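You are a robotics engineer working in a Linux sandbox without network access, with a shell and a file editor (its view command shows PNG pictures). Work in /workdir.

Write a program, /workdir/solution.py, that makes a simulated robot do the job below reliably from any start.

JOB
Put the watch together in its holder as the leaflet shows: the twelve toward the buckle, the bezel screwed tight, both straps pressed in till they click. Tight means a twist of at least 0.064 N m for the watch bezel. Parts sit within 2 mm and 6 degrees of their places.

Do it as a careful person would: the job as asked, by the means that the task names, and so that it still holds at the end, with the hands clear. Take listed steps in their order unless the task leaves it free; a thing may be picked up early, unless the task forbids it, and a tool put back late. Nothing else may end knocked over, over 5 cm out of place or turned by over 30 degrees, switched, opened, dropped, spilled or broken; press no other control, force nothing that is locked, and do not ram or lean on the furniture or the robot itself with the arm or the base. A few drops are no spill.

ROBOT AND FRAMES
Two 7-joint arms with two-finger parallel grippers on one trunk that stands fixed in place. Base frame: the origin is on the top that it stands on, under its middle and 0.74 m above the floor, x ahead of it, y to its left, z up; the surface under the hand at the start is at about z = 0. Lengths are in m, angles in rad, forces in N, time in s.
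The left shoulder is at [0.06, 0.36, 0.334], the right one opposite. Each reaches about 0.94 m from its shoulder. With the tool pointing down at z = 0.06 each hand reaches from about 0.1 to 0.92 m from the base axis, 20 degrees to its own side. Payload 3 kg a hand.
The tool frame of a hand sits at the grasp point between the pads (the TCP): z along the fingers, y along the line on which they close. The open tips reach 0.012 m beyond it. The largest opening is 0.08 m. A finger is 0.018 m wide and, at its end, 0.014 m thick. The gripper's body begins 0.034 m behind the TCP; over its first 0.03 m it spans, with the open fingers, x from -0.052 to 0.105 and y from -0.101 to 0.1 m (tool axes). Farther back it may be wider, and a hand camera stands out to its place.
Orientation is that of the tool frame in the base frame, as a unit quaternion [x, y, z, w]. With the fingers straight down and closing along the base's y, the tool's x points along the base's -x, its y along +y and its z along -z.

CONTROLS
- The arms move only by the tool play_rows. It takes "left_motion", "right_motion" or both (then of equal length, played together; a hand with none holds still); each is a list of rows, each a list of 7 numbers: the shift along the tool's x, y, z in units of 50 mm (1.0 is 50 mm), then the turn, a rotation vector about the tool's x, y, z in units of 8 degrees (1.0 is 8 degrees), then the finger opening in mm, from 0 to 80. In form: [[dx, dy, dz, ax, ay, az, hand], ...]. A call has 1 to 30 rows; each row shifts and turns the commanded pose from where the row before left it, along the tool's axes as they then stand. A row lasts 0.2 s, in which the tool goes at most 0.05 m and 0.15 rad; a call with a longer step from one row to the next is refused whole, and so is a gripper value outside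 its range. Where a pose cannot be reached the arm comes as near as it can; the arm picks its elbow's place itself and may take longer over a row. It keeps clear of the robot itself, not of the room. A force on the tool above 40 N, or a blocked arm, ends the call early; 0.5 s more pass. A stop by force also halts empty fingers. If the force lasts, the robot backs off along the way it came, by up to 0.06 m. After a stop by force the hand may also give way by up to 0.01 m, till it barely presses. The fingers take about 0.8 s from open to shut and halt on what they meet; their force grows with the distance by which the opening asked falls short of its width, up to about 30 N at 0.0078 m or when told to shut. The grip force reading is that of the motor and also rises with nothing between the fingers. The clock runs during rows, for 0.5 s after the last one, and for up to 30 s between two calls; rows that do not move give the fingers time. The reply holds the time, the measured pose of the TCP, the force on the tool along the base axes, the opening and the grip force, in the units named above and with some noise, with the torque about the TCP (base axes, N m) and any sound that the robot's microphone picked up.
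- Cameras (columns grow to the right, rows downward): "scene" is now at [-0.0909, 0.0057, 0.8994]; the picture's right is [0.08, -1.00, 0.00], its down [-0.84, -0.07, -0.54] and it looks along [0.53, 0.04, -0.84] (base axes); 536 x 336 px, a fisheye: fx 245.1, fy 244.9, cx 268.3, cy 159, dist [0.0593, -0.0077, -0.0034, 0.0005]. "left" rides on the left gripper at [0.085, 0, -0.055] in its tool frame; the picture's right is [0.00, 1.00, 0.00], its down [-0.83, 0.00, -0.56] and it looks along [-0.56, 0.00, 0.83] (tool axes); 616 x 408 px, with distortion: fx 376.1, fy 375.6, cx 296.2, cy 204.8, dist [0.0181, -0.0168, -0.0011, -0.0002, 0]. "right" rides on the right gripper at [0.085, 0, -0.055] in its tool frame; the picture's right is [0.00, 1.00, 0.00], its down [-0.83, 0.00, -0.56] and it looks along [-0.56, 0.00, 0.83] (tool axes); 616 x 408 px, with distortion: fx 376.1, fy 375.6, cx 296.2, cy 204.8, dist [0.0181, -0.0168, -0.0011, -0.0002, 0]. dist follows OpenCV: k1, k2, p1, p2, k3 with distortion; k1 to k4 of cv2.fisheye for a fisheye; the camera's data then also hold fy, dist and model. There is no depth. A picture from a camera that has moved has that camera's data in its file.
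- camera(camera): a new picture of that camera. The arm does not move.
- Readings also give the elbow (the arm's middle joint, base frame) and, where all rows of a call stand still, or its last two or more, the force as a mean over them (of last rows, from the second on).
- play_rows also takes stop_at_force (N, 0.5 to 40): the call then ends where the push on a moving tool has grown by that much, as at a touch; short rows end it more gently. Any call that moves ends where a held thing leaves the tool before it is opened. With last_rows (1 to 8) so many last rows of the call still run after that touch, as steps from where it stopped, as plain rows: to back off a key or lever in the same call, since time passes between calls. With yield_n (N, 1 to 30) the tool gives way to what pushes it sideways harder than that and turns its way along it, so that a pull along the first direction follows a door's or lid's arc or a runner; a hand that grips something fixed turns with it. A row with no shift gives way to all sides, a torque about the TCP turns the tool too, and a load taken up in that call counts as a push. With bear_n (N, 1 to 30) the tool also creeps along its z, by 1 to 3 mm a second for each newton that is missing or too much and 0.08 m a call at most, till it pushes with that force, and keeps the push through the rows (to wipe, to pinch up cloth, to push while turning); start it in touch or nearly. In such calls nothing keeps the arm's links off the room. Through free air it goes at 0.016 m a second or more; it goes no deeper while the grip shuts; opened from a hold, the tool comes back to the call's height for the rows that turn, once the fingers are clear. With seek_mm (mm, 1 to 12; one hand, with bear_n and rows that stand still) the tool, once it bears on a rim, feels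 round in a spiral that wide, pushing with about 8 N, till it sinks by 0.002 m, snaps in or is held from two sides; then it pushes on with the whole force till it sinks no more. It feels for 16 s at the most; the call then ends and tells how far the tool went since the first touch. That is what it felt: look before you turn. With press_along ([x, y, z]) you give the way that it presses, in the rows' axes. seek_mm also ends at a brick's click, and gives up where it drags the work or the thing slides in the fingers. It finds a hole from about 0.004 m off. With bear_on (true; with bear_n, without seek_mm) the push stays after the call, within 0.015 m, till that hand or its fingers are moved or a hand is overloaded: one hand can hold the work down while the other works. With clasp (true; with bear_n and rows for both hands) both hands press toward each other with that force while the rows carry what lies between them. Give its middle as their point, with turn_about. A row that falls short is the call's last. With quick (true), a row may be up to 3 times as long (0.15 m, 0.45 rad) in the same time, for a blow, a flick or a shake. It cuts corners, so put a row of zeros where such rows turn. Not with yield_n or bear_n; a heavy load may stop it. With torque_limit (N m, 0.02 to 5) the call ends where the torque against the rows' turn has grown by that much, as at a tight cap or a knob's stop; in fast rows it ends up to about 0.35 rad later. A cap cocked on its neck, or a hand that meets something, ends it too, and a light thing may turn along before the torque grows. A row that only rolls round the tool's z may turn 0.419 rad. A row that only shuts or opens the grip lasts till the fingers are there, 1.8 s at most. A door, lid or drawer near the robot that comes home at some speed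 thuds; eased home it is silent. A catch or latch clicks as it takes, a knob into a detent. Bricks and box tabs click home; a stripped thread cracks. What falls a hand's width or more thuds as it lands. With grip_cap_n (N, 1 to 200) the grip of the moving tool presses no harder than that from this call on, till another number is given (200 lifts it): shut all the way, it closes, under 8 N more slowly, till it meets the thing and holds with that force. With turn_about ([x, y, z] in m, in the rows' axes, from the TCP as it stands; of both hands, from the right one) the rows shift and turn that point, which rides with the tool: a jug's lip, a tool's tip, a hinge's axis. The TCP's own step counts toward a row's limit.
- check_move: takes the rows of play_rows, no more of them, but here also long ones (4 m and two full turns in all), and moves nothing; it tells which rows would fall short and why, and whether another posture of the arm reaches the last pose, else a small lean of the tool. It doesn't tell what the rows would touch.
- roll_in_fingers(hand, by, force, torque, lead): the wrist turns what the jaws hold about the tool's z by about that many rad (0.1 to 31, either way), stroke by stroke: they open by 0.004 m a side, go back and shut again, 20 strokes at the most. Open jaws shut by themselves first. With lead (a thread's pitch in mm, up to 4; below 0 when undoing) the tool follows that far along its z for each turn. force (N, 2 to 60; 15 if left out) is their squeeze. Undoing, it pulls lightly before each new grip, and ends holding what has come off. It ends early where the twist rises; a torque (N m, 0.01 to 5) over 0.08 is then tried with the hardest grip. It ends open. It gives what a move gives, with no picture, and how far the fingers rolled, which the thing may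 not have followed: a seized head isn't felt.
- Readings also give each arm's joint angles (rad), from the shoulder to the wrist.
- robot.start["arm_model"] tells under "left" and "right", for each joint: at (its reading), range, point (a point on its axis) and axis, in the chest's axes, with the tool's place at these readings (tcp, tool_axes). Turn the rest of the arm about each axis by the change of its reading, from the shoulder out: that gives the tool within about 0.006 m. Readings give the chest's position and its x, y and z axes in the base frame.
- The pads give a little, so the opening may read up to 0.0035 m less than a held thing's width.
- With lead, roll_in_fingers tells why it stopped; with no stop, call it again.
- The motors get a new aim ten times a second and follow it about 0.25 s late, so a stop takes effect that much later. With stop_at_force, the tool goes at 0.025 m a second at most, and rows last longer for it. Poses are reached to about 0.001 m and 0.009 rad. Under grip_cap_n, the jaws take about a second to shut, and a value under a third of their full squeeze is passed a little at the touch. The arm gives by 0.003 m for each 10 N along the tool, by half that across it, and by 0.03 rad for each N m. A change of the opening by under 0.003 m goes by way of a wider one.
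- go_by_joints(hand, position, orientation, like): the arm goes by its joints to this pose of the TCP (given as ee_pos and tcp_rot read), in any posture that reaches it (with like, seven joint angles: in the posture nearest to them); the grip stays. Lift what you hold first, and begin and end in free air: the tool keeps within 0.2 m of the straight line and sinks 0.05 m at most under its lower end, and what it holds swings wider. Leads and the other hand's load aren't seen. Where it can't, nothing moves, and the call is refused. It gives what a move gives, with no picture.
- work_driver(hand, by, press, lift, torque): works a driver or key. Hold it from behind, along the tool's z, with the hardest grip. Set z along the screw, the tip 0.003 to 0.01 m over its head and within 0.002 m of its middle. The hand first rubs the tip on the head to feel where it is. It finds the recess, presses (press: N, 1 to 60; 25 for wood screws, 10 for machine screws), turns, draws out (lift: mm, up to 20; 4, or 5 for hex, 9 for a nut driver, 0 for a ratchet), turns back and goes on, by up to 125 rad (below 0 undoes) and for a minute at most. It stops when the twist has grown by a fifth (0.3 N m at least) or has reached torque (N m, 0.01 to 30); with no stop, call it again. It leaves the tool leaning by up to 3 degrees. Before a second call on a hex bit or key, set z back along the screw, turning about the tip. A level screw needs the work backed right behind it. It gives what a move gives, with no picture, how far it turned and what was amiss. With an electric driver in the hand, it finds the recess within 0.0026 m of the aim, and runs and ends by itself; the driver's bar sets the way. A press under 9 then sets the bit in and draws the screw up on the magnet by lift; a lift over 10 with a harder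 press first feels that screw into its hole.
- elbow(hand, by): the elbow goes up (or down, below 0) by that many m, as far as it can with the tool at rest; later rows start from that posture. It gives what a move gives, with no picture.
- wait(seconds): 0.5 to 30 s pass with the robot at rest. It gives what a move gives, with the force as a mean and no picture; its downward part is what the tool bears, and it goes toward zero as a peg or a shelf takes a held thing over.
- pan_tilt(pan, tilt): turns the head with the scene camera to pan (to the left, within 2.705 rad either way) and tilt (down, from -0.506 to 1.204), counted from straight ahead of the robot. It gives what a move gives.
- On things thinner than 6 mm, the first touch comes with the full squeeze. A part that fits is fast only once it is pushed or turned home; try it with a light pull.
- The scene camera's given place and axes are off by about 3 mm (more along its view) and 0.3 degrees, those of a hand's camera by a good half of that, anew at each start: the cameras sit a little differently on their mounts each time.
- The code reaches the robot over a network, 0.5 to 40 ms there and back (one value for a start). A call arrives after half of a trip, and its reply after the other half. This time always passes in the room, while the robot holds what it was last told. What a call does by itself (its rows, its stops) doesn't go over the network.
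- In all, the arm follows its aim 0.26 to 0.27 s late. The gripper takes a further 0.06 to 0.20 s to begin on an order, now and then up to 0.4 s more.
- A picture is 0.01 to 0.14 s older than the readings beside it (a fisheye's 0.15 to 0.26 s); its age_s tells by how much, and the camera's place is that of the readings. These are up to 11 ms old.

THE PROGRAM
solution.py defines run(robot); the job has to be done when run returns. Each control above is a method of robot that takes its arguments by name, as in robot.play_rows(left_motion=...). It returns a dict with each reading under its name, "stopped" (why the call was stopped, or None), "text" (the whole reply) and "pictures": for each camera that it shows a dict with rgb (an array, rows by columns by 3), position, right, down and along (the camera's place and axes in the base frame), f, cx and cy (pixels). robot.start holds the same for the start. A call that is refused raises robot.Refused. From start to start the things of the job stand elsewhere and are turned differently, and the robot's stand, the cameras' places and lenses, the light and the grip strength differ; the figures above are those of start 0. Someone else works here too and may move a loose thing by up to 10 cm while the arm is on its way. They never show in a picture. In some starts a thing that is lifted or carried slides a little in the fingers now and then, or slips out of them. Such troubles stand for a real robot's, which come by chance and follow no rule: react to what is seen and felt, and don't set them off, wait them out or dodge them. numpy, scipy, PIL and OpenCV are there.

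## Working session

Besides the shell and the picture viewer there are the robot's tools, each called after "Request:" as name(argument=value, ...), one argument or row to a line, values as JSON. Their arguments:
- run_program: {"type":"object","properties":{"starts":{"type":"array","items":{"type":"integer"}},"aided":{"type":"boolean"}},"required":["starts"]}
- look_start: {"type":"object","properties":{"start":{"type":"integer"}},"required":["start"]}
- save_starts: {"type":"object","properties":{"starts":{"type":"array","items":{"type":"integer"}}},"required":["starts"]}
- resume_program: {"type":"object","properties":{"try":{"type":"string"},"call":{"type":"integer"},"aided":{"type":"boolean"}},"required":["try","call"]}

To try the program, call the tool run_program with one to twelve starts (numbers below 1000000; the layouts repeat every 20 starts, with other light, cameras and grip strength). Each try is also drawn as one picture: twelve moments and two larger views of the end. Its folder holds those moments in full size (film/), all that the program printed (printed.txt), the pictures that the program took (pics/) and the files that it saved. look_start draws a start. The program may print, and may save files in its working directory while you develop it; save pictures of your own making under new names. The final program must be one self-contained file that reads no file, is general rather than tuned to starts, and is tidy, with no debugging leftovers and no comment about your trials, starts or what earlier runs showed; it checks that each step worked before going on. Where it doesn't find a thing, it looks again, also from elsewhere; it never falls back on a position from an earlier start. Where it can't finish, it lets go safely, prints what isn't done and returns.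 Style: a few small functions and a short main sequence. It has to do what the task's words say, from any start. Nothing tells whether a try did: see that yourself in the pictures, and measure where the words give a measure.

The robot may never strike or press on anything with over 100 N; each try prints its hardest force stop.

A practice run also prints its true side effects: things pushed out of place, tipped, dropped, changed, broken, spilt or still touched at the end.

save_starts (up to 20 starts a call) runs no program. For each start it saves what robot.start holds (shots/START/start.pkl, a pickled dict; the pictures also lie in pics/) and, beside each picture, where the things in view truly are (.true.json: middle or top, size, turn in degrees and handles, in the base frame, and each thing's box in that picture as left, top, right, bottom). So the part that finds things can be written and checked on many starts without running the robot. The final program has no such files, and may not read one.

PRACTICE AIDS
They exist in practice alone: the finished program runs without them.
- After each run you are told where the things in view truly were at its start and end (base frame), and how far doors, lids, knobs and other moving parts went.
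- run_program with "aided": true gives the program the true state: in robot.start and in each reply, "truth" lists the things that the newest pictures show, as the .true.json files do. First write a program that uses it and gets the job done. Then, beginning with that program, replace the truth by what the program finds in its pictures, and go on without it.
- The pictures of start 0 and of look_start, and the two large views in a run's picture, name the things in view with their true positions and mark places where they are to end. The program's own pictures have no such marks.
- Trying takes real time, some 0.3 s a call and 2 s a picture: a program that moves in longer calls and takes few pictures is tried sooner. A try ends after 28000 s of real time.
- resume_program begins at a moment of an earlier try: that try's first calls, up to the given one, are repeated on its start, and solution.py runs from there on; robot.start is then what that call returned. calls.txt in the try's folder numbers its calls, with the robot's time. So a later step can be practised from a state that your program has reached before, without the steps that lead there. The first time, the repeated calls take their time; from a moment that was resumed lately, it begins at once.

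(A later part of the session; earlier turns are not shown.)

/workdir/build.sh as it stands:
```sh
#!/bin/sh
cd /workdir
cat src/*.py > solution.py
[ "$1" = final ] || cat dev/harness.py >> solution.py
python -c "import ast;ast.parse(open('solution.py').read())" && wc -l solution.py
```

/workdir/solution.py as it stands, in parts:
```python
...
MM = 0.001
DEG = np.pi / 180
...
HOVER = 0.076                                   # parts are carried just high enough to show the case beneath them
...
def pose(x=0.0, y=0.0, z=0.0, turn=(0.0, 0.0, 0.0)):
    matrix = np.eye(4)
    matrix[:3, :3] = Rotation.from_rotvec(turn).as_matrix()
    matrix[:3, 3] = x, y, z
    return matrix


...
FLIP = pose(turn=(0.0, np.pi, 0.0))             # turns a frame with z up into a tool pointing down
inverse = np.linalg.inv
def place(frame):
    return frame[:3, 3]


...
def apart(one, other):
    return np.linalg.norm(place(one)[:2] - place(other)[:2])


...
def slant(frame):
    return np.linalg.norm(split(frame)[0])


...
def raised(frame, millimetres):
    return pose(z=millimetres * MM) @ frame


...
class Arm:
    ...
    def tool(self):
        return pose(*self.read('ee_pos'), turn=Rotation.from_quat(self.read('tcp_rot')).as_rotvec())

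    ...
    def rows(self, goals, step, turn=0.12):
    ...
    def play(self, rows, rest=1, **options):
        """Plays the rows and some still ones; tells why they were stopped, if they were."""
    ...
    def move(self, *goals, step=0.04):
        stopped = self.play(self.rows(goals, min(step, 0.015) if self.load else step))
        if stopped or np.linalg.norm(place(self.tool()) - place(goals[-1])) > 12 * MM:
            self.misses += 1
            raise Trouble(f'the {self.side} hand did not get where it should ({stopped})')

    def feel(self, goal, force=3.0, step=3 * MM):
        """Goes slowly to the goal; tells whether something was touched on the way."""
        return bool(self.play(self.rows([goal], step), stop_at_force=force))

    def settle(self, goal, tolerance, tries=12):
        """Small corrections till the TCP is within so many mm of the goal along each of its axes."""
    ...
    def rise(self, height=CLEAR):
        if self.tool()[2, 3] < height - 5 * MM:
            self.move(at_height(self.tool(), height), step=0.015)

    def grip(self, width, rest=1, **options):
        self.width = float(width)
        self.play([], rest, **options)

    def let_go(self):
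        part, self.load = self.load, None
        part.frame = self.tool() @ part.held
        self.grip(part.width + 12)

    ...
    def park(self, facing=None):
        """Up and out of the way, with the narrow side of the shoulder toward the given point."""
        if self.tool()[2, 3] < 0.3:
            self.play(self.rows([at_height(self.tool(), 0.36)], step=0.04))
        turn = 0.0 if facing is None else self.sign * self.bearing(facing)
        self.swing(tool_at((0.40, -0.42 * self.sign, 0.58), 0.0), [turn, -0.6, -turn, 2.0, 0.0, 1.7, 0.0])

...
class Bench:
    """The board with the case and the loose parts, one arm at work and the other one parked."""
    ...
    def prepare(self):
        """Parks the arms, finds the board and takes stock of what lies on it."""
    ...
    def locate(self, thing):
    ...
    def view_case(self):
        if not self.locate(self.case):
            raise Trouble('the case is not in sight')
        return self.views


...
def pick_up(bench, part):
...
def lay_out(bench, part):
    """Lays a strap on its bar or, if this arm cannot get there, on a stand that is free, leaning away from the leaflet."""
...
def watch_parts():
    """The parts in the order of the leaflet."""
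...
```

```bash
cd /workdir; for s in 64 74 63; do echo == $s; grep -E "> (turn_over|lay_out|pick_up|drag)|HEARD|TEXT|CHECK|settle .* [0-9][0-9] calls|STITCH" runs/052_start$s/log.txt | cut -c1-200; done
```

```text
== 64
[ 21   48s] > pick_up buckle strap
[ 22   48s]     CHECK ['right_motion'] right hand would fall short: row 5 (row 5: the arm would meet the robot's body; short by 0.018 m and 0.0 rad; no clear posture reaches the last pose from here; i
[ 24   51s]     CHECK ['right_motion'] right hand would fall short: row 5 (row 5: the arm would meet the robot's body; short by 0.018 m and 0.0 rad; no clear posture reaches the last pose from here; i
[ 25   51s]     CHECK ['right_motion'] right hand would fall short: row 10 (row 10: the arm would meet the robot's body; short by 0.016 m and 0.0 rad; no clear posture reaches the last pose from here;
[ 26   51s]     CHECK ['right_motion'] right hand would fall short: row 5 (row 5: the arm would meet the robot's body; short by 0.032 m and 0.0 rad; no clear posture reaches the last pose from here; i
[ 27   51s]     CHECK ['right_motion'] right hand would fall short: row 10 (row 10: the arm would meet the robot's body; short by 0.03 m and 0.0 rad; no clear posture reaches the last pose from here; 
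[ 28   51s]     CHECK ['right_motion'] right hand would fall short: row 5 (row 5: the arm would meet the robot's body; short by 0.017 m and 0.0 rad; no clear posture reaches the last pose from here; i
[ 29   51s]     CHECK ['right_motion'] right hand would fall short: row 10 (row 10: the arm would meet the robot's body; short by 0.013 m and 0.0 rad; no clear posture reaches the last pose from here;
[ 30   51s]     CHECK ['right_motion'] right hand would fall short: row 5 (row 5: the arm would meet the robot's body; short by 0.032 m and 0.0 rad; no clear posture reaches the last pose from here; i
[ 31   51s]     CHECK ['right_motion'] right hand would fall short: row 10 (row 10: the arm would meet the robot's body; short by 0.03 m and 0.0 rad; no clear posture reaches the last pose from here; 
[ 32   51s]     CHECK ['right_motion'] right hand would fall short: row 5 (row 5: the arm would meet the robot's body; short by 0.016 m and 0.0 rad; no clear posture reaches the last pose from here; i
[ 33   51s]     CHECK ['right_motion'] right hand would fall short: row 10 (row 10: the arm would meet the robot's body; short by 0.015 m and 0.0 rad; no clear posture reaches the last pose from here;
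[ 34   51s]     CHECK ['right_motion'] right hand would fall short: row 5 (row 5: the arm would meet the robot's body; short by 0.032 m and 0.0 rad; no clear posture reaches the last pose from here; i
[ 35   51s]     CHECK ['right_motion'] right hand would fall short: row 10 (row 10: the arm would meet the robot's body; short by 0.029 m and 0.0 rad; no clear posture reaches the last pose from here;
[ 42   61s] > turn_over buckle strap
[ 52   89s] > lay_out buckle strap
[ 55   99s]     play_rows stopped in row 20 (left hand): TOUCH HEARD None [136.4 -11.8  42.1] [0.2, 0.2, 0.3] [-0.01, 0.01, -0.04] 0.0207 [ 1.2  0.3  0.1  2.7 -0.3  0.1 -0. ]
[ 59  102s]     CHECK ['left_motion'] left hand would fall short: row 1 (row 1: the arm would meet the robot's body; short by 0.036 m and 0.0 rad; another posture of the arm reaches the last pose)
[ 61  104s]     CHECK ['left_motion'] left hand would fall short: row 1 (row 1: the arm would meet the robot's body; short by 0.036 m and 0.0 rad; another posture of the arm reaches the last pose)
[ 71  110s] > pick_up buckle strap
[ 80  122s]   fit STITCHES [135.8  12.5  31.2  -0.9  -0.2 -89. ] q=0.05 moved [-0.6 -0.  -0.2] [ 0.  -0.1  0.1] q0=0.05
[ 80  122s] > turn_over buckle strap
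[ 91  152s] > lay_out buckle strap
[ 94  161s]     play_rows stopped in row 19 (right hand): TOUCH HEARD None [137.5 -55.4  40.6] [0.5, 0.0, 0.0] [0.0, 0.02, 0.01] 0.0236 [ 1.2  0.2  0.1  2.9 -0.1  0.  -0.2]
[103  168s]     CHECK ['right_motion'] right hand would fall short: row 2 (row 2: the arm would meet the robot's body; short by 0.026 m and 0.0 rad; no clear posture reaches the last pose from here; i
[105  171s]     CHECK ['right_motion'] right hand would fall short: row 2 (row 2: the arm would meet the robot's body; short by 0.026 m and 0.0 rad; no clear posture reaches the last pose from here; i
[110  174s] > pick_up buckle strap
[118  184s]   fit STITCHES [138.1  12.8  31.   -0.1  -0.7 -90.6] q=0.56 moved [ 0.1 -0.   0.4] [-0.  -0.9 -0.2] q0=0.47
[122  190s]     play_rows stopped in row 7 (right hand): TOUCH HEARD snap [ 137.6    0.9   38.9] [-0.2, 0.7, -0.5] [-0.01, 0.02, -0.01] 0.02 [ 0.8  0.3  0.4  2.7 -0.7  0.2  0.3]
[135  200s] > pick_up long strap
[143  212s] > turn_over long strap
[156  244s] > lay_out long strap
[157  244s]     CHECK ['left_motion'] left hand would fall short: row 3, 4 (row 3: joint 2, 4 at its end (1 is at the shoulder); short by 0.08 m and 0.0 rad; another posture of the arm reaches the las
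[159  246s]     CHECK ['left_motion'] left hand would fall short: row 3, 4 (row 3: joint 2, 4 at its end (1 is at the shoulder); short by 0.08 m and 0.0 rad; another posture of the arm reaches the las
[162  257s]     play_rows stopped in row 23 (left hand): TOUCH HEARD None [265.3 -68.2  32. ] [-0.1, -0.2, 0.9] [-0.03, 0.02, 0.03] 0.0186 [ 1.3  0.4 -0.2  2.5 -0.4  0.2 -3.2]
[166  261s]     CHECK ['left_motion'] left hand would fall short: row 6 (row 6: the arm would meet the robot's body; short by 0.008 m and 0.122 rad; another posture of the arm reaches the last pose)
[168  261s]     CHECK ['left_motion'] left hand would fall short: row 6 (row 6: the arm would meet the robot's body; short by 0.008 m and 0.122 rad; another posture of the arm reaches the last pose)
[178  272s] > pick_up long strap
[188  293s] > lay_out long strap
[192  305s]     play_rows stopped in row 20 (right hand): TOUCH HEARD None [ 138.9  112.9   39.7] [0.1, -0.5, -0.2] [-0.02, 0.01, 0.05] 0.0205 [ 1.6  0.4 -0.2  2.4  0.6  0.4 -0.6]
[205  316s] > pick_up long strap
[214  328s]   fit STITCHES [136.4  88.1  32.2  -1.   -0.1  89. ] q=-0.02 moved [-0.9  0.  -0.1] [-0.  -0.2 -0.1] q0=0.00
[214  328s] > turn_over long strap
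[224  357s] > lay_out long strap
[225  357s]     CHECK ['left_motion'] left hand would fall short: row 3, 4 (row 3: joint 2, 4 at its end (1 is at the shoulder); short by 0.08 m and 0.0 rad; another posture of the arm reaches the las
[227  359s]     CHECK ['left_motion'] left hand would fall short: row 3, 4 (row 3: joint 2, 4 at its end (1 is at the shoulder); short by 0.08 m and 0.0 rad; another posture of the arm reaches the las
[230  371s]     play_rows stopped in row 25 (left hand): TOUCH HEARD None [265.1 -66.8  30.6] [-0.3, 0.5, 1.2] [-0.03, 0.03, 0.0] 0.0186 [ 1.3  0.4 -0.2  2.5 -0.5  0.2 -3.1]
[234  374s]     CHECK ['left_motion'] left hand would fall short: row 6 (row 6: the arm would meet the robot's body; short by 0.007 m and 0.105 rad; another posture of the arm reaches the last pose)
[236  375s]     CHECK ['left_motion'] left hand would fall short: row 6 (row 6: the arm would meet the robot's body; short by 0.007 m and 0.105 rad; another posture of the arm reaches the last pose)
[246  386s] > pick_up long strap
[260  412s] > lay_out long strap
[277  434s] > pick_up long strap
[284  444s]   fit STITCHES [139.9  87.   32.   -0.5  -0.4  88.9] q=0.70 moved [ 0.1  0.   0.5] [ 0.   0.1  0. ] q0=0.66
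[287  450s]     play_rows stopped in row 7 (right hand): TOUCH HEARD None [ 138.7   99.2   38.6] [0.0, 0.3, 0.1] [0.02, 0.0, 0.02] 0.0202 [ 0.9  0.4  0.4  2.5 -0.6  0.3  0.3]
[288  452s]     play_rows stopped in row 3 (right hand): it sank and bears again, or is held from two sides HEARD None [ 138.8   99.3   38.5] [-0.1, 0.1, 0.3] [0.0, 0.0, 0.03] 0.0202 [ 0.9  0.4  0.4  
[302  462s] > pick_up long strap
[313  476s]   fit STITCHES [138.5  75.7  32.6  -1.2   0.1  89.2] q=0.70 moved [-0.   0.   0.4] [ 0.   0.1 -0. ] q0=0.68
[340  503s]     settle right 25 calls, err [ 0.3  0.6 -0.2] at [138.1  97.7  44.8   0.8  -0.   89.1] 
[341  505s]     play_rows stopped in row 7 (right hand): TOUCH HEARD None [ 138.6   97.7   38.9] [0.0, -0.1, 0.6] [0.01, 0.03, 0.0] 0.0206 [ 0.9  0.4  0.4  2.5 -0.6  0.3  0.3]
[342  506s]     play_rows stopped in row 3 (right hand): it sank and bears again, or is held from two sides HEARD None [ 138.4   97.8   38.9] [0.6, -0.1, 0.5] [-0.06, -0.03, 0.01] 0.0206 [ 0.9  0.4  0
[356  517s] > pick_up long strap
[363  527s]   fit STITCHES [138.4  74.7  33.1  -1.2  -0.4  89.6] q=0.71 moved [-0.   0.   0.5] [ 0.   0.2 -0.1] q0=0.68
[366  532s]     play_rows stopped in row 7 (right hand): TOUCH HEARD None [ 138.7   97.3   39.1] [-0.6, -0.3, 1.7] [0.03, -0.03, -0.01] 0.0202 [ 0.9  0.4  0.4  2.5 -0.6  0.3  0.3]
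[367  533s]     play_rows stopped in row 3 (right hand): it sank and bears again, or is held from two sides HEARD None [ 138.6   97.6   39. ] [-0.3, 0.6, 0.0] [0.0, -0.01, 0.01] 0.0202 [ 0.9  0.4  0.4
[381  544s] > pick_up long strap
[389  555s]   fit STITCHES [138.3  75.7  32.8  -1.3  -0.3  89. ] q=0.70 moved [ 0.   0.   0.5] [ 0.   0.1 -0. ] q0=0.68
[392  560s]     play_rows stopped in row 6 (right hand): TOUCH HEARD None [ 139.1   98.3   39.6] [0.2, -0.1, 1.2] [-0.05, -0.04, -0.03] 0.0204 [ 0.9  0.4  0.4  2.5 -0.6  0.3  0.2]
[393  561s]     play_rows stopped in row 3 (right hand): it sank and bears again, or is held from two sides HEARD None [ 138.7   98.2   38.4] [-0.9, -0.7, 0.0] [-0.02, 0.01, 0.0] 0.0204 [ 0.9  0.4  0.
[407  572s] > pick_up long strap
[414  582s]   fit STITCHES [138.1  75.   33.1  -1.4   0.   89.4] q=0.70 moved [-0.   0.   0.4] [ 0.   0.3 -0. ] q0=0.69
[418  587s]     play_rows stopped in row 6 (right hand): TOUCH HEARD snap [ 138.4   98.    39.1] [-0.4, -0.4, 0.4] [-0.05, -0.05, 0.01] 0.0203 [ 0.9  0.4  0.4  2.5 -0.6  0.3  0.3]
== 74
[ 20   47s] > pick_up buckle strap
[ 27   57s] > turn_over buckle strap
[ 39   88s] > lay_out buckle strap
[ 44   99s]     play_rows stopped in row 18 (left hand): TOUCH HEARD None [ 238.5   94.6   44.2] [0.7, 0.1, 0.1] [0.02, -0.03, -0.03] 0.0234 [ 0.8  0.2  0.1  2.9 -0.3  0.  -0.4]
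[ 60  116s] > pick_up buckle strap
[ 66  125s]   fit STITCHES [236.1 166.2  31.7  -0.7  -0.6 -89.1] q=0.01 moved [-0.5 -0.   0.5] [-0.   0.2 -0.1] q0=0.01
[ 66  125s] > turn_over buckle strap
[ 76  154s] > lay_out buckle strap
[ 96  182s] > pick_up buckle strap
[104  192s]   fit STITCHES [238.7 162.4  31.5   0.2  -0.2 -89.4] q=0.59 moved [ 0.1 -0.   0.7] [-0.   0.5 -0.1] q0=0.44
[109  199s]     play_rows stopped in row 7 (right hand): TOUCH HEARD snap [ 238.5  150.7   38.8] [0.3, 0.1, -0.8] [0.03, -0.02, -0.01] 0.0201 [ 1.2  0.5  0.   2.2  0.   0.4 -0.3]
[122  209s] > pick_up long strap
[130  220s] > turn_over long strap
[140  250s] > lay_out long strap
[141  250s]     CHECK ['left_motion'] left hand would fall short: row 2, 3, 4 (row 2: joint 2, 4 at its end (1 is at the shoulder); short by 0.03 m and 0.0 rad; no clear posture reaches the last pose 
[143  252s]     CHECK ['left_motion'] left hand would fall short: row 2, 3, 4 (row 2: joint 2, 4 at its end (1 is at the shoulder); short by 0.03 m and 0.0 rad; no clear posture reaches the last pose 
[147  265s]     play_rows stopped in row 26 (left hand): TOUCH HEARD None [ 364.3   84.2   30.2] [-0.1, 0.3, -0.1] [-0.01, -0.02, -0.02] 0.0188 [ 1.   0.4 -0.3  2.7 -0.7  0.  -3.3]
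[163  286s] > pick_up long strap
[170  301s] > lay_out long strap
[183  319s]     CHECK ['right_motion'] right hand would fall short: row 2 (row 2: the arm would meet the robot's body; short by 0.069 m and 0.0 rad; no clear posture reaches the last pose from here)
[185  321s]     CHECK ['right_motion'] right hand would fall short: row 2 (row 2: the arm would meet the robot's body; short by 0.069 m and 0.0 rad; no clear posture reaches the last pose from here)
[186  321s]     CHECK ['right_motion'] right hand would fall short: row 3 (row 3: the arm would meet the robot's body; short by 0.04 m and 0.0 rad; no clear posture reaches the last pose from here; it
[187  321s]     CHECK ['right_motion'] right hand would fall short: row 3 (row 3: the arm would meet the robot's body; short by 0.01 m and 0.0 rad; no clear posture reaches the last pose from here; it
[192  325s] > pick_up long strap
[199  335s]   fit STITCHES [237.7 235.8  31.2  -0.2   3.8  90.5] q=-0.08 moved [-1.1 -0.   0.1] [ 0.  -0.7  0. ] q0=-0.20
[199  335s] > turn_over long strap
[211  367s] > lay_out long strap
[212  367s]     CHECK ['left_motion'] left hand would fall short: row 2, 3, 4 (row 2: joint 2, 4 at its end (1 is at the shoulder); short by 0.031 m and 0.0 rad; no clear posture reaches the last pose
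[214  369s]     CHECK ['left_motion'] left hand would fall short: row 2, 3, 4 (row 2: joint 2, 4 at its end (1 is at the shoulder); short by 0.031 m and 0.0 rad; no clear posture reaches the last pose
[217  380s]     play_rows stopped in row 25 (left hand): TOUCH HEARD None [ 366.9   86.1   28.5] [0.5, -0.6, -0.4] [0.02, -0.01, -0.01] 0.0189 [ 1.   0.4 -0.4  2.7 -0.7 -0.  -3.3]
[233  402s] > pick_up long strap
[241  418s] > lay_out long strap
[255  437s]     CHECK ['right_motion'] right hand would fall short: row 2 (row 2: the arm would meet the robot's body; short by 0.07 m and 0.0 rad; no clear posture reaches the last pose from here)
[257  439s]     CHECK ['right_motion'] right hand would fall short: row 2 (row 2: the arm would meet the other arm; short by 0.07 m and 0.0 rad; no clear posture reaches the last pose from here)
[258  439s]     CHECK ['right_motion'] right hand would fall short: row 3 (row 3: the arm would meet the robot's body; short by 0.042 m and 0.0 rad; no clear posture reaches the last pose from here; i
[259  439s]     CHECK ['right_motion'] right hand would fall short: row 3 (row 3: the arm would meet the robot's body; short by 0.011 m and 0.0 rad; no clear posture reaches the last pose from here; i
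[263  443s]     TEXT play_rows None ["right hand out of reach, approached as far as the arm can: row 3 (row 3: the arm would meet the robot's body; short by 0.016 m and 0.0 rad)"]
[264  444s]     TEXT play_rows None ["right hand out of reach, approached as far as the arm can: row 1 (row 1: the arm would meet the robot's body; short by 0.037 m and 0.0 rad)"]
[267  449s]     CHECK ['left_motion'] left hand would fall short: row 2, 3, 4 (row 2: joint 2, 4 at its end (1 is at the shoulder); short by 0.007 m and 0.0 rad; another posture of the arm reaches the
[269  450s]     CHECK ['left_motion'] left hand would fall short: row 2, 3, 4 (row 2: joint 2, 4 at its end (1 is at the shoulder); short by 0.007 m and 0.0 rad; another posture of the arm reaches the
[270  450s]     CHECK ['left_motion'] left hand would fall short: row 2 (row 2: joint 2, 4 at its end (1 is at the shoulder); short by 0.073 m and 0.0 rad; another posture of the arm reaches the last 
[276  454s]     CHECK ['left_motion'] left hand would fall short: row 1, 2, 3 (row 1: joint 4 at its end (1 is at the shoulder); short by 0.01 m and 0.0 rad; another posture of the arm reaches the las
[278  455s]     CHECK ['left_motion'] left hand would fall short: row 1, 2, 3 (row 1: joint 4 at its end (1 is at the shoulder); short by 0.01 m and 0.0 rad; another posture of the arm reaches the las
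< truncated lines 117-121 >
... m and 0.349 rad; another posture of the arm reaches the las
[284  455s]     CHECK ['left_motion'] left hand would fall short: row 2, 3 (row 2: joint 4 at its end (1 is at the shoulder); short by 0.059 m and 0.314 rad; another posture of the arm reaches the las
[285  455s]     CHECK ['left_motion'] left hand would fall short: row 2, 3 (row 2: joint 4 at its end (1 is at the shoulder); short by 0.034 m and 0.244 rad; another posture of the arm reaches the las
[286  455s]     CHECK ['left_motion'] left hand would fall short: row 2 (row 2: joint 4 at its end (1 is at the shoulder); short by 0.008 m and 0.07 rad; another posture of the arm reaches the last po
[287  455s]     CHECK ['left_motion'] left hand would fall short: row 2, 3, 4 (row 2: joint 4 at its end (1 is at the shoulder); short by 0.049 m and 0.384 rad; another posture of the arm reaches the 
[288  455s]     CHECK ['left_motion'] left hand would fall short: row 2, 3, 4 (row 2: joint 4 at its end (1 is at the shoulder); short by 0.028 m and 0.244 rad; another posture of the arm reaches the 
[289  455s]     CHECK ['left_motion'] left hand would fall short: row 2, 3, 4 (row 2: joint 4 at its end (1 is at the shoulder); short by 0.005 m and 0.035 rad; another posture of the arm reaches the 
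[290  455s]     CHECK ['left_motion'] left hand would fall short: row 3, 4 (row 3: joint 4 at its end (1 is at the shoulder); short by 0.023 m and 0.332 rad; no clear posture reaches the last pose fro
[291  455s]     CHECK ['left_motion'] left hand would fall short: row 4 (row 4: joint 4 at its end (1 is at the shoulder); short by 0.094 m and 0.0 rad; another posture of the arm reaches the last pos
[296  460s] > pick_up long strap
[297  460s]     CHECK ['left_motion'] left hand would fall short: row 1, 2, 3, 4, 5, 6, 7 (row 1: joint 4 at its end (1 is at the shoulder); short by 0.028 m and 0.367 rad; another posture of the arm 
[299  462s]     CHECK ['left_motion'] left hand would fall short: row 1, 2, 3, 4, 5, 6, 7 (row 1: joint 4 at its end (1 is at the shoulder); short by 0.028 m and 0.367 rad; another posture of the arm 
[300  462s]     CHECK ['left_motion'] left hand would fall short: row 1, 2, 3, 4, 5, 6, 7, 8, 9, 10, 11, 12 (row 1: the arm would meet the robot's body; short by 0.007 m and 0.297 rad; another posture
[301  462s]     CHECK ['left_motion'] left hand would fall short: row 1, 2, 3, 4, 5, 6, 7 (row 1: joint 4 at its end (1 is at the shoulder); short by 0.032 m and 0.436 rad; another posture of the arm 
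[302  462s]     CHECK ['left_motion'] left hand would fall short: row 1, 2, 3, 4, 5, 6, 7, 8, 9, 10, 11, 12 (row 1: the arm would meet the robot's body; short by 0.008 m and 0.332 rad; another posture
[303  462s]     CHECK ['left_motion'] left hand would fall short: row 1, 2, 3, 4, 5, 6, 7 (row 1: joint 4 at its end (1 is at the shoulder); short by 0.033 m and 0.454 rad; another posture of the arm 
[304  462s]     CHECK ['left_motion'] left hand would fall short: row 1, 2, 3, 4, 5, 6, 7, 8, 9, 10, 11, 12 (row 1: the arm would meet the robot's body; short by 0.009 m and 0.384 rad; another posture
[305  462s]     CHECK ['left_motion'] left hand would fall short: row 1, 2, 3, 4, 5, 6, 7 (row 1: joint 4 at its end (1 is at the shoulder); short by 0.026 m and 0.367 rad; another posture of the arm 
[306  462s]     CHECK ['left_motion'] left hand would fall short: row 1, 2, 3, 4, 5, 6, 7, 8, 9, 10, 11, 12 (row 1: the arm would meet the robot's body; short by 0.006 m and 0.262 rad; another posture
[307  462s]     CHECK ['left_motion'] left hand would fall short: row 1, 2, 3, 4, 5, 6, 7 (row 1: joint 4 at its end (1 is at the shoulder); short by 0.029 m and 0.436 rad; another posture of the arm 
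[308  462s]     CHECK ['left_motion'] left hand would fall short: row 1, 2, 3, 4, 5, 6, 7, 8, 9, 10, 11, 12 (row 1: the arm would meet the robot's body; short by 0.008 m and 0.349 rad; another posture
[309  462s]     CHECK ['left_motion'] left hand would fall short: row 1, 2, 3, 4, 5, 6, 7 (row 1: joint 4 at its end (1 is at the shoulder); short by 0.03 m and 0.454 rad; no clear posture reaches the
[310  462s]     CHECK ['left_motion'] left hand would fall short: row 1, 2, 3, 4, 5, 6, 7, 8, 9, 10, 11, 12 (row 1: the arm would meet the robot's body; short by 0.009 m and 0.384 rad; no clear postur
[311  462s]     CHECK ['left_motion'] left hand would fall short: row 1, 2, 3, 4, 5, 6, 7 (row 1: the arm would meet the robot's body; short by 0.033 m and 0.419 rad; another posture of the arm reache
[312  462s]     CHECK ['left_motion'] left hand would fall short: row 1, 2, 3, 4, 5, 6, 7, 8, 9, 10, 11, 12 (row 1: the arm would meet the robot's body; short by 0.008 m and 0.279 rad; another posture
[313  462s]     CHECK ['left_motion'] left hand would fall short: row 1, 2, 3, 4, 5, 6, 7 (row 1: joint 4 at its end (1 is at the shoulder); short by 0.035 m and 0.436 rad; another posture of the arm 
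[314  462s]     CHECK ['left_motion'] left hand would fall short: row 1, 2, 3, 4, 5, 6, 7, 8, 9, 10, 11, 12 (row 1: the arm would meet the robot's body; short by 0.009 m and 0.314 rad; another posture
[315  462s]     CHECK ['left_motion'] left hand would fall short: row 1, 2, 3, 4, 5, 6, 7 (row 1: joint 4 at its end (1 is at the shoulder); short by 0.035 m and 0.436 rad; another posture of the arm 
[316  462s]     CHECK ['left_motion'] left hand would fall short: row 1, 2, 3, 4, 5, 6, 7, 8, 9, 10, 11, 12 (row 1: the arm would meet the robot's body; short by 0.01 m and 0.384 rad; another posture 
[317  462s]     CHECK ['left_motion'] left hand would fall short: row 1, 2, 3, 4, 5, 6, 7 (row 1: joint 4 at its end (1 is at the shoulder); short by 0.024 m and 0.419 rad; no clear posture reaches th
[318  462s]     CHECK ['left_motion'] left hand would fall short: row 1, 2, 3, 4, 5, 6, 7, 8, 9, 10, 11, 12 (row 1: the arm would meet the robot's body; short by 0.006 m and 0.297 rad; no clear postur
[319  462s]     CHECK ['left_motion'] left hand would fall short: row 1, 2, 3, 4, 5, 6, 7 (row 1: joint 4 at its end (1 is at the shoulder); short by 0.026 m and 0.436 rad; no clear posture reaches th
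[320  462s]     CHECK ['left_motion'] left hand would fall short: row 1, 2, 3, 4, 5, 6, 7, 8, 9, 10, 11, 12 (row 1: the arm would meet the robot's body; short by 0.007 m and 0.367 rad; no clear postur
[321  462s]     CHECK ['left_motion'] left hand would fall short: row 1, 2, 3, 4, 5, 6, 7 (row 1: joint 4 at its end (1 is at the shoulder); short by 0.026 m and 0.454 rad; no clear posture reaches th
[322  462s]     CHECK ['left_motion'] left hand would fall short: row 1, 2, 3, 4, 5, 6, 7, 8, 9, 10, 11, 12 (row 1: the arm would meet the robot's body; short by 0.008 m and 0.401 rad; no clear postur
[323  462s]     CHECK ['left_motion'] left hand would fall short: row 1, 2, 3, 4, 5, 6, 7 (row 1: joint 4 at its end (1 is at the shoulder); short by 0.023 m and 0.436 rad; no clear posture reaches th
[324  462s]     CHECK ['left_motion'] left hand would fall short: row 1, 2, 3, 4, 5, 6, 7, 8, 9, 10, 11, 12 (row 1: the arm would meet the robot's body; short by 0.006 m and 0.314 rad; no clear postur
[325  462s]     CHECK ['left_motion'] left hand would fall short: row 1, 2, 3, 4, 5, 6, 7 (row 1: joint 4 at its end (1 is at the shoulder); short by 0.024 m and 0.436 rad; no clear posture reaches th
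[326  462s]     CHECK ['left_motion'] left hand would fall short: row 1, 2, 3, 4, 5, 6, 7, 8, 9, 10, 11, 12 (row 1: the arm would meet the robot's body; short by 0.007 m and 0.367 rad; no clear postur
[327  462s]     CHECK ['left_motion'] left hand would fall short: row 1, 2, 3, 4, 5, 6, 7 (row 1: joint 4 at its end (1 is at the shoulder); short by 0.025 m and 0.454 rad; no clear posture reaches th
[328  462s]     CHECK ['left_motion'] left hand would fall short: row 1, 2, 3, 4, 5, 6, 7, 8, 9, 10, 11, 12 (row 1: the arm would meet the robot's body; short by 0.008 m and 0.401 rad; no clear postur
[329  463s]     TEXT play_rows None ["left hand out of reach, approached as far as the arm can: row 1 (row 1: the arm would meet the robot's body; short by 0.025 m and 0.0 rad)"]
[338  480s]   fit STITCHES [236.9 235.8  34.3  -0.8  -2.4  91. ] q=0.45 moved [ 0.2  0.   0.6] [ 0.  -0.3 -0.1] q0=0.75
[362  504s]     settle right 22 calls, err [-0.  -0.   0.2] at [ 238.1  249.8   43.7    0.7    2.2   90.2] 
[363  506s]     play_rows stopped in row 5 (right hand): TOUCH HEARD snap [ 237.9  249.1   41.1] [-0.1, 0.5, 0.6] [-0.06, -0.09, -0.01] 0.02 [ 1.2  0.7  0.1  1.9  0.   0.6 -0.3]
[370  516s]     CHECK ['left_motion'] left hand would fall short: row 2, 3, 4 (row 2: joint 2, 4 at its end (1 is at the shoulder); short by 0.007 m and 0.0 rad; another posture of the arm reaches the
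[372  518s]     CHECK ['left_motion'] left hand would fall short: row 2, 3, 4 (row 2: joint 2, 4 at its end (1 is at the shoulder); short by 0.007 m and 0.0 rad; another posture of the arm reaches the
[373  518s]     CHECK ['left_motion'] left hand would fall short: row 2 (row 2: joint 2, 4 at its end (1 is at the shoulder); short by 0.073 m and 0.0 rad; another posture of the arm reaches the last 
[379  522s]     CHECK ['left_motion'] left hand would fall short: row 2 (row 2: joint 4 at its end (1 is at the shoulder); short by 0.051 m and 0.0 rad; another posture of the arm reaches the last pos
[381  524s]     CHECK ['left_motion'] left hand would fall short: row 2 (row 2: joint 4 at its end (1 is at the shoulder); short by 0.051 m and 0.0 rad; another posture of the arm reaches the last pos
[382  524s]     CHECK ['left_motion'] left hand would fall short: row 1 (row 1: joint 4 at its end (1 is at the shoulder); short by 0.022 m and 0.0 rad; another posture of the arm reaches the last pos
[388  527s]     CHECK ['left_motion'] left hand would fall short: row 2 (row 2: joint 4 at its end (1 is at the shoulder); short by 0.05 m and 0.0 rad; another posture of the arm reaches the last pose
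[390  528s]     CHECK ['left_motion'] left hand would fall short: row 2 (row 2: joint 4 at its end (1 is at the shoulder); short by 0.05 m and 0.0 rad; another posture of the arm reaches the last pose
[391  528s]     CHECK ['left_motion'] left hand would fall short: row 1 (row 1: joint 4 at its end (1 is at the shoulder); short by 0.021 m and 0.0 rad; another posture of the arm reaches the last pos
[397  531s]     CHECK ['left_motion'] left hand would fall short: row 2, 3 (row 2: joint 4 at its end (1 is at the shoulder); short by 0.05 m and 0.0 rad; another posture of the arm reaches the last p
[399  532s]     CHECK ['left_motion'] left hand would fall short: row 2, 3 (row 2: joint 4 at its end (1 is at the shoulder); short by 0.05 m and 0.0 rad; another posture of the arm reaches the last p
[400  532s]     CHECK ['left_motion'] left hand would fall short: row 1 (row 1: joint 4 at its end (1 is at the shoulder); short by 0.022 m and 0.0 rad; another posture of the arm reaches the last pos
[406  535s]     CHECK ['left_motion'] left hand would fall short: row 2 (row 2: joint 4 at its end (1 is at the shoulder); short by 0.049 m and 0.0 rad; another posture of the arm reaches the last pos
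[408  536s]     CHECK ['left_motion'] left hand would fall short: row 2 (row 2: joint 4 at its end (1 is at the shoulder); short by 0.049 m and 0.0 rad; another posture of the arm reaches the last pos
[409  536s]     CHECK ['left_motion'] left hand would fall short: row 1 (row 1: joint 4 at its end (1 is at the shoulder); short by 0.02 m and 0.0 rad; another posture of the arm reaches the last pose
== 63
[ 20   49s] > pick_up buckle strap
[ 28   61s] > turn_over buckle strap
[ 40   93s] > lay_out buckle strap
[ 43  102s]     play_rows stopped in row 19 (left hand): TOUCH HEARD None [189.1  -3.5  43.4] [-0.3, 0.6, 0.8] [0.02, -0.03, 0.02] 0.0231 [ 1.   0.3  0.1  2.7 -0.2  0.1 -0.2]
[ 59  121s] > pick_up buckle strap
[ 66  131s]   fit STITCHES [188.3  63.8  31.7  -1.1   0.5 -89.6] q=-0.00 moved [-0.8  0.   0.8] [-0.   0.9 -0.1] q0=0.01
[ 66  131s] > turn_over buckle strap
[ 78  162s] > lay_out buckle strap
[ 97  190s] > pick_up buckle strap
[103  199s]   fit STITCHES [188.1  62.5  31.2   0.3   0.  -90.1] q=0.63 moved [ 0.  -0.   0.8] [ 0.   0.4 -0.1] q0=0.49
[130  227s]     settle right 25 calls, err [-0.8 -0.5  0. ] at [188.9  51.6  44.1  -0.2   0.5  90. ] 
[131  228s]     play_rows stopped in row 4 (right hand): TOUCH HEARD None [ 189.3   51.2   42.7] [-1.1, -0.1, 1.1] [0.0, -0.01, -0.03] 0.0202 [ 1.1  0.3  0.1  2.6 -0.1  0.2 -0.3]
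[132  231s]     play_rows stopped in row 3 (right hand): it sank and bears again, or is held from two sides HEARD snap [ 187.7   50.5   38.2] [0.4, 0.2, 0.3] [0.03, -0.04, 0.0] 0.0202 [ 1.1  0.3  0.1 
[145  242s] > pick_up long strap
[153  253s] > turn_over long strap
[165  286s] > lay_out long strap
[166  286s]     CHECK ['left_motion'] left hand would fall short: row 3, 4 (row 3: joint 2, 4 at its end (1 is at the shoulder); short by 0.103 m and 0.0 rad; another posture of the arm reaches the la
[168  288s]     CHECK ['left_motion'] left hand would fall short: row 3, 4 (row 3: joint 2, 4 at its end (1 is at the shoulder); short by 0.103 m and 0.0 rad; another posture of the arm reaches the la
[171  300s]     play_rows stopped in row 25 (left hand): TOUCH HEARD None [313.2 -15.2  30.8] [-0.6, -0.2, 1.3] [-0.03, 0.0, -0.01] 0.0188 [ 1.2  0.4 -0.2  2.5 -0.5  0.1 -3.2]
[187  323s] > pick_up long strap
[195  335s] > lay_out long strap
[200  348s]     play_rows stopped in row 20 (right hand): TOUCH HEARD None [ 189.4  163.4   40. ] [-0.3, -0.1, 0.5] [0.02, 0.02, 0.01] 0.0205 [ 0.7  0.6  0.6  2.2 -0.6  0.5 -3. ]
[213  363s] > pick_up long strap
[220  373s]   fit STITCHES [188.  137.8  31.1  -0.5   0.8  90.5] q=-0.09 moved [-1.3 -0.   0.1] [-0.   0.3 -0.1] q0=0.02
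[220  373s] > turn_over long strap
[233  405s] > lay_out long strap
[234  405s]     CHECK ['left_motion'] left hand would fall short: row 2, 3, 4 (row 2: joint 2, 4 at its end (1 is at the shoulder); short by 0.004 m and 0.0 rad; another posture of the arm reaches the
[236  407s]     CHECK ['left_motion'] left hand would fall short: row 2, 3, 4 (row 2: joint 2, 4 at its end (1 is at the shoulder); short by 0.004 m and 0.0 rad; another posture of the arm reaches the
[239  419s]     play_rows stopped in row 25 (left hand): TOUCH HEARD None [314.9 -16.7  30.9] [-0.7, 0.7, 0.6] [0.03, -0.03, 0.02] 0.0187 [ 1.2  0.4 -0.2  2.5 -0.5  0.1 -3.3]
[255  442s] > pick_up long strap
[263  459s] > lay_out long strap
[267  471s]     play_rows stopped in row 20 (right hand): TOUCH HEARD None [ 189.9  160.2   38.4] [-0.2, -0.2, 0.7] [-0.01, 0.0, 0.01] 0.0207 [ 1.2  0.5  0.1  2.2  0.2  0.5 -0.4]
[280  481s] > pick_up long strap
[288  492s]   fit STITCHES [ 189.4  136.9   31.2    0.2    0.    90.5] q=0.74 moved [-0.  -0.   0.7] [-0.   0.2 -0. ] q0=0.67
[294  501s]     play_rows stopped in row 7 (right hand): TOUCH HEARD snap [ 187.8  149.5   38.8] [0.2, 0.1, 0.2] [0.0, -0.03, -0.01] 0.0203 [ 1.3  0.5  0.   2.3 -0.   0.4 -0.2]
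```

```bash
cd /workdir; awk '/^\[2[6-9][0-9]|^\[[34][0-9][0-9]/' runs/052_start64/log.txt | grep -v -E "grip|CHECK|> is_cl|< is_cl" | cut -c1-215
```

```text
[260  412s]         truth long watch strap [267. -53.  32.  89.   0.]
[260  412s]     feel right 1 calls, err [-0.5  0.2  0.7] at [266.8 -22.5  38.7  -0.   -5.  -91.1] 
[260  412s] > press_in long strap
[260  412s] > lay_out long strap
[261  412s] > lay_down
[262  413s]         truth long watch strap [266. -53.  71.  89.   0.]
[263  419s]         truth long watch strap [139. 140.  69. -90.   3.]
[263  419s]     settle right 0 calls, err [-0.2 -0.6  1.1] at [ 139.5  110.5   74.9    0.4    2.3   89.4] 
[264  424s]         truth long watch strap [141. 141.  34. -91.   3.]
[264  424s]     feel right 1 calls, err [-0.4 -1.6 -0.6] at [ 140.6  110.7   39.9    0.4    2.3   88.9] 
[265  424s]         truth long watch strap [141. 141.  33. -91.   0.]
[272  431s]   fit CASE [137.9  49.4  41.3   0.    0.  -90.8] q=0.78 moved [ 0.2 -1.   0.1] [ 0.   0.   0.1] q0=0.65
[272  431s]   fit LONG_STRAP [ 140.9   69.8   29.5    2.8    0.1   91.2] q=0.54 moved [ 2.6 -4.6 -1.8] [ 2.8  0.   2. ] q0=-0.07
[277  434s]   fit LONG_STRAP [139.8  87.   31.5  -0.5  -0.5  88.9] q=0.93 moved [ 0.  -0.8 -0.3] [-0.5 -0.4  0.2] q0=0.83
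[277  434s] > pick_up long strap
[280  436s]   fit LONG_STRAP [140.   86.7  31.5  -0.5  -0.5  89. ] q=0.94 moved [ 0.1 -0.3  0. ] [-0.   0.   0.1] q0=0.93
[281  440s]     feel right 1 calls, err [-1.9 -0.2  1.6] at [140.5 112.8  37.6  -0.1  -0.1  88.9] 
[282  441s]     settle right 1 calls, err [-0.3 -0.2  0.5] at [140.5 111.2  38.7  -0.1  -0.1  88.9] 
[284  444s]         truth long watch strap [141. 141.  43. -91.   0.]
[284  444s]     feel right 1 calls, err [-0.5 -0.1  0.1] at [140.6 111.7  48.4  -0.1  -0.1  88.9] 
[284  444s] > press_in long strap
[284  444s]   fit STITCHES [139.9  87.   32.   -0.5  -0.4  88.9] q=0.70 moved [ 0.1  0.   0.5] [ 0.   0.1  0. ] q0=0.66
[286  448s]         truth long watch strap [139. 128.  39. -91.   1.]
[286  448s]     settle right 0 calls, err [ 0.5 -0.3 -0.2] at [ 138.9   98.1   44.2    0.5    0.5   89.1] 
[287  450s]     play_rows stopped in row 7 (right hand): TOUCH HEARD None [ 138.7   99.2   38.6] [0.0, 0.3, 0.1] [0.02, 0.0, 0.02] 0.0202 [ 0.9  0.4  0.4  2.5 -0.6  0.3  0.3]
[287  450s]         truth long watch strap [139. 129.  33. -91.   0.]
[287  450s]     feel right 1 calls, err [-0.7 -0.  -3.1] at [ 138.7   99.2   38.6    0.3    0.3   89. ] True
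[288  452s]     play_rows stopped in row 3 (right hand): it sank and bears again, or is held from two sides HEARD None [ 138.8   99.3   38.5] [-0.1, 0.1, 0.3] [0.0, 0.0, 0.03] 0.0202 [ 0.9  0.4  0.4  2.5 -0.6  0.3  
[289  453s]         truth long watch strap [139. 129.  35. -91.   0.]
[297  459s]   fit CASE [138.2  49.9  41.2   0.    0.  -90.6] q=0.76 moved [ 0.3  0.5 -0.1] [ 0.   0.   0.2] q0=0.74
[297  459s]   fit LONG_STRAP [138.6  77.6  32.4  -1.4  -0.5  89.2] q=0.85 moved [ 0.1  2.7  1.2] [-1.4 -0.5 -0.2] q0=0.34
[302  462s]   fit LONG_STRAP [138.5  75.7  32.2  -1.2   0.1  89.2] q=0.93 moved [ 0.1  0.6 -1.2] [-1.   0.4  0.1] q0=0.65
[302  462s] > pick_up long strap
[305  464s]   fit LONG_STRAP [138.6  76.6  32.2  -1.2   0.1  89.2] q=0.93 moved [ 0.   0.9 -0. ] [-0.  -0.  -0.1] q0=0.87
[306  468s]     feel right 1 calls, err [-0.1  0.6  1.4] at [138.2  99.7  38.2  -0.3  -0.2  89.1] 
[311  473s]     settle right 5 calls, err [ 0.8 -0.3  0.3] at [139.1  98.8  39.3  -0.4  -0.2  89.1] 
[313  476s]         truth long watch strap [139. 129.  43. -91.   1.]
[313  476s]     feel right 1 calls, err [-0.2 -0.1  0.8] at [139.2  99.1  48.9  -0.4  -0.2  89.1] 
[313  476s] > press_in long strap
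[313  476s]   fit STITCHES [138.5  75.7  32.6  -1.2   0.1  89.2] q=0.70 moved [-0.   0.   0.4] [ 0.   0.1 -0. ] q0=0.68
[315  479s]         truth long watch strap [139. 128.  40. -91.   0.]
[340  503s]     settle right 25 calls, err [ 0.3  0.6 -0.2] at [138.1  97.7  44.8   0.8  -0.   89.1] 
[341  505s]     play_rows stopped in row 7 (right hand): TOUCH HEARD None [ 138.6   97.7   38.9] [0.0, -0.1, 0.6] [0.01, 0.03, 0.0] 0.0206 [ 0.9  0.4  0.4  2.5 -0.6  0.3  0.3]
[341  505s]         truth long watch strap [139. 128.  33. -90.   0.]
[341  505s]     feel right 1 calls, err [ 0.3  0.1 -2.8] at [138.6  97.7  38.9   1.   -0.5  89.6] True
[342  506s]     play_rows stopped in row 3 (right hand): it sank and bears again, or is held from two sides HEARD None [ 138.4   97.8   38.9] [0.6, -0.1, 0.5] [-0.06, -0.03, 0.01] 0.0206 [ 0.9  0.4  0.4  2.5 -0.6  0
[343  508s]         truth long watch strap [139. 128.  35. -90.   0.]
[351  513s]   fit CASE [138.1  49.3  41.3   0.    0.  -90.7] q=0.76 moved [-0.1 -0.6  0.1] [ 0.   0.  -0.1] q0=0.70
[351  513s]   fit LONG_STRAP [138.5  76.5  32.5  -1.5  -0.1  89.3] q=0.84 moved [ 0.   2.2  1.3] [-1.5 -0.1  0. ] q0=0.42
[356  517s]   fit LONG_STRAP [138.4  74.7  32.7  -1.2  -0.6  89.6] q=0.94 moved [ 0.1 -0.1 -0.4] [-1.4 -0.4 -0.1] q0=0.69
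[356  517s] > pick_up long strap
[359  519s]   fit LONG_STRAP [138.4  75.5  32.7  -1.2  -0.6  89.7] q=0.92 moved [ 0.   0.7 -0. ] [-0.  0.  0.] q0=0.88
[360  523s]     feel right 1 calls, err [ 0.5 -0.7  1. ] at [139.3  98.1  39.   -0.    0.   89.6] 
[361  524s]     settle right 1 calls, err [ 0.6 -0.   0. ] at [138.6  98.   40.   -0.    0.   89.6] 
[363  527s]         truth long watch strap [139. 128.  44. -90.   1.]
[363  527s]     feel right 1 calls, err [ 0.2 -0.  -0.2] at [138.6  97.8  50.1  -0.    0.   89.6] 
[363  527s] > press_in long strap
[363  527s]   fit STITCHES [138.4  74.7  33.1  -1.2  -0.4  89.6] q=0.71 moved [-0.   0.   0.5] [ 0.   0.2 -0.1] q0=0.68
[365  530s]         truth long watch strap [139. 127.  39. -91.   1.]
[365  530s]     settle right 0 calls, err [ 0.1  0.3  0.5] at [ 138.5   97.3   44.     0.9    0.6   89. ] 
[366  532s]     play_rows stopped in row 7 (right hand): TOUCH HEARD None [ 138.7   97.3   39.1] [-0.6, -0.3, 1.7] [0.03, -0.03, -0.01] 0.0202 [ 0.9  0.4  0.4  2.5 -0.6  0.3  0.3]
[366  532s]         truth long watch strap [139. 127.  33. -91.   1.]
[366  532s]     feel right 1 calls, err [ 0.   0.1 -3.1] at [ 138.7   97.3   39.1    1.2    0.6   89. ] True
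[367  533s]     play_rows stopped in row 3 (right hand): it sank and bears again, or is held from two sides HEARD None [ 138.6   97.6   39. ] [-0.3, 0.6, 0.0] [0.0, -0.01, 0.01] 0.0202 [ 0.9  0.4  0.4  2.5 -0.6  0.3
[368  535s]         truth long watch strap [139. 129.  35. -91.   0.]
[376  540s]   fit CASE [138.   49.8  41.2   0.    0.  -90.6] q=0.75 moved [-0.1  0.5 -0.1] [ 0.   0.   0.1] q0=0.76
[376  540s]   fit LONG_STRAP [138.3  77.3  32.4  -1.5  -0.   88.9] q=0.85 moved [ 0.   2.6  1.3] [-1.5 -0.  -0.5] q0=0.34
[381  544s]   fit LONG_STRAP [138.3  75.7  32.3  -1.3  -0.4  89. ] q=0.90 moved [ 0.3  0.  -0.9] [-1.  -0.  -0.1] q0=0.66
[381  544s] > pick_up long strap
[384  546s]   fit LONG_STRAP [138.3  76.1  32.3  -1.3  -0.4  88.9] q=0.93 moved [ 0.   0.4 -0. ] [ 0. -0. -0.] q0=0.92
[385  550s]     feel right 1 calls, err [ 0.6 -1.   0.1] at [139.8  98.9  39.5   0.2  -0.   89.1] 
[387  552s]     settle right 2 calls, err [ 0.8 -0.2  0.3] at [139.   98.8  39.3   0.2  -0.   89.1] 
[389  555s]         truth long watch strap [139. 128.  44. -91.   1.]
[389  555s]     feel right 1 calls, err [ 0.   0.  -0.3] at [138.8  99.1  49.8  -0.2   0.3  89. ] 
[389  555s] > press_in long strap
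[389  555s]   fit STITCHES [138.3  75.7  32.8  -1.3  -0.3  89. ] q=0.70 moved [ 0.   0.   0.5] [ 0.   0.1 -0. ] q0=0.68
[391  558s]         truth long watch strap [138. 128.  39. -90.   0.]
[391  558s]     settle right 0 calls, err [-0.2  0.1  0.3] at [ 138.6   98.2   44.1    0.8    0.5   89.6] 
[392  560s]     play_rows stopped in row 6 (right hand): TOUCH HEARD None [ 139.1   98.3   39.6] [0.2, -0.1, 1.2] [-0.05, -0.04, -0.03] 0.0204 [ 0.9  0.4  0.4  2.5 -0.6  0.3  0.2]
[392  560s]         truth long watch strap [139. 128.  34. -90.   0.]
[392  560s]     feel right 1 calls, err [-0.3 -0.4 -3.7] at [ 139.1   98.3   39.6    1.1    1.    89.7] True
[393  561s]     play_rows stopped in row 3 (right hand): it sank and bears again, or is held from two sides HEARD None [ 138.7   98.2   38.4] [-0.9, -0.7, 0.0] [-0.02, 0.01, 0.0] 0.0204 [ 0.9  0.4  0.4  2.5 -0.6  0.
[394  562s]         truth long watch strap [139. 129.  36. -90.   0.]
[395  563s]         truth long watch strap [139. 128.  34. -90.   1.]
[402  568s]   fit CASE [137.8  49.7  40.9   0.    0.  -90.4] q=0.77 moved [-0.2 -0.1 -0.3] [ 0.   0.   0.3] q0=0.72
[402  568s]   fit LONG_STRAP [138.1  77.2  32.2  -1.3  -0.2  89.4] q=0.83 moved [ 0.1  2.5  1.3] [-1.3 -0.2 -0.2] q0=0.36
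[407  572s]   fit LONG_STRAP [138.1  75.   32.7  -1.4  -0.3  89.4] q=0.93 moved [ 0.1 -0.9 -0.7] [-1.4 -0.4 -0. ] q0=0.61
[407  572s] > pick_up long strap
[410  574s]   fit LONG_STRAP [138.3  75.5  32.7  -1.4  -0.3  89.4] q=0.93 moved [ 0.1  0.4 -0. ] [ 0. -0. -0.] q0=0.91
[411  578s]     feel right 1 calls, err [ 1.7  1.  -0.1] at [137.4  97.2  40.1  -0.3   0.   89.6] 
[412  578s]     settle right 1 calls, err [ 0.7 -0.1 -0. ] at [138.5  98.2  40.   -0.3   0.   89.6] 
[414  582s]         truth long watch strap [138. 128.  44. -90.   1.]
[414  582s]     feel right 1 calls, err [-0.1  0.3  0.3] at [ 138.2   98.3   49.7    0.1    0.1   89.6] 
[414  582s] > press_in long strap
[414  582s]   fit STITCHES [138.1  75.   33.1  -1.4   0.   89.4] q=0.70 moved [-0.   0.   0.4] [ 0.   0.3 -0. ] q0=0.69
[416  584s]         truth long watch strap [138. 128.  39. -90.   0.]
[417  586s]     settle right 1 calls, err [ 0.3 -0.2  0.3] at [ 138.4   97.3   44.     1.2    0.2   89.6] 
[418  587s]     play_rows stopped in row 6 (right hand): TOUCH HEARD snap [ 138.4   98.    39.1] [-0.4, -0.4, 0.4] [-0.05, -0.05, 0.01] 0.0203 [ 0.9  0.4  0.4  2.5 -0.6  0.3  0.3]
[418  587s]         truth long watch strap [139. 128.  33. -90.   0.]
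[418  587s]     feel right 1 calls, err [-0.4 -0.2 -3.3] at [ 138.4   98.    39.1    1.6    0.3   89.6] True
[426  593s]   fit CASE [138.3  49.3  41.4   0.    0.  -90. ] q=0.78 moved [ 0.5 -0.3  0.5] [ 0.   0.   0.4] q0=0.64
[426  593s]   fit LONG_STRAP [138.5  77.8  31.2  -0.1  -0.5  89.6] q=0.77 moved [ 0.2  3.5 -0.2] [-0.1 -0.5 -0.5] q0=0.42
```

```bash
cd /workdir; cat > dev/exp_click.py <<'E'

# ======== experiment: when does a strap click
def _run(robot):
    parts = watch_parts(); bench = Bench(robot, parts); bench.prepare()
    rnd = np.random.default_rng(int(robot.start['pictures']['scene']['rgb'].sum() % 1000))
    part = parts[6]; bench.present = part
    def rel(arm):
        d = inverse(bench.seat(part)) @ arm.tool() @ part.held
        return np.round(np.r_[place(d) * 1000, Rotation.from_matrix(d[:3, :3]).as_rotvec() / DEG], 1).tolist()
    for trial in range(36):
        try:
            bench.arm.rise(HOVER); bench.view_case()
            if not bench.locate(part): print('lost'); break
            pick_up(bench, part); arm = bench.arm
            if not (apart(part.frame, bench.seat(part)) < 25 * MM and slant(FLIP @ part.held) < 4 * DEG and abs(place(inverse(part.held))[0] / MM - 24) < 4):
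                lay_out(bench, part); continue
            off = pose(rnd.uniform(-1.2, 1.2) * MM, rnd.uniform(-0.4, 0.4) * MM, 0, turn=(0, rnd.uniform(-3, 2) * DEG, 0))
            seat = bench.seat(part); tool = seat @ off @ inverse(part.held)
            arm.grip(0, grip_cap_n=25)
            arm.move(raised(tool, 5.5), step=2 * MM)
            arm.settle(raised(tool, 5.5), (0.5, 0.4, 0.7), tries=6)
            arm.feel(raised(tool, -3), force=5, step=1.5 * MM)
            out = [trial, rel(arm), part.fast]
            def about(**k): return seat @ pose(**k) @ inverse(seat) @ arm.tool()
            acts = dict(push10=lambda: arm.play([], rest=6, bear_n=10),
                        inward=lambda: arm.play(arm.rows([about(x=-1.3 * MM)], 0.5 * MM), rest=2, bear_n=4),
                        outward=lambda: arm.play(arm.rows([about(x=1.3 * MM)], 0.5 * MM), rest=2, bear_n=4),
                        nose=lambda: arm.play(arm.rows([about(turn=(0, -3 * DEG, 0))], MM, turn=0.015), rest=2, bear_n=4))
            for name in rnd.permutation(list(acts)):
                if not part.fast:
                    acts[name](); out += [name, rel(arm), part.fast]
            print(*out)
            for k in range(4):
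                if part.fast:
                    here = arm.tool()
                    arm.play(arm.rows([about(turn=(0, 0, (-1) ** k * (5 + 2 * k) * DEG)), here], MM, turn=0.03))
            if part.fast: print('does not pop'); arm.let_go(); break
            arm.move(raised(arm.tool(), 8), step=3 * MM)
            spot = seat @ pose(x=12 * MM) @ inverse(part.held)
            arm.move(raised(spot, 6)); arm.feel(spot, force=2.5, step=2 * MM); arm.let_go()
        except Trouble as t:
            print(trial, 'trouble', t)
            if bench.arm.load: lay_out(bench, part)
    bench.arm.park()
E
./build.sh; cat dev/exp_click.py >> solution.py
```

```text
1121 solution.py
```

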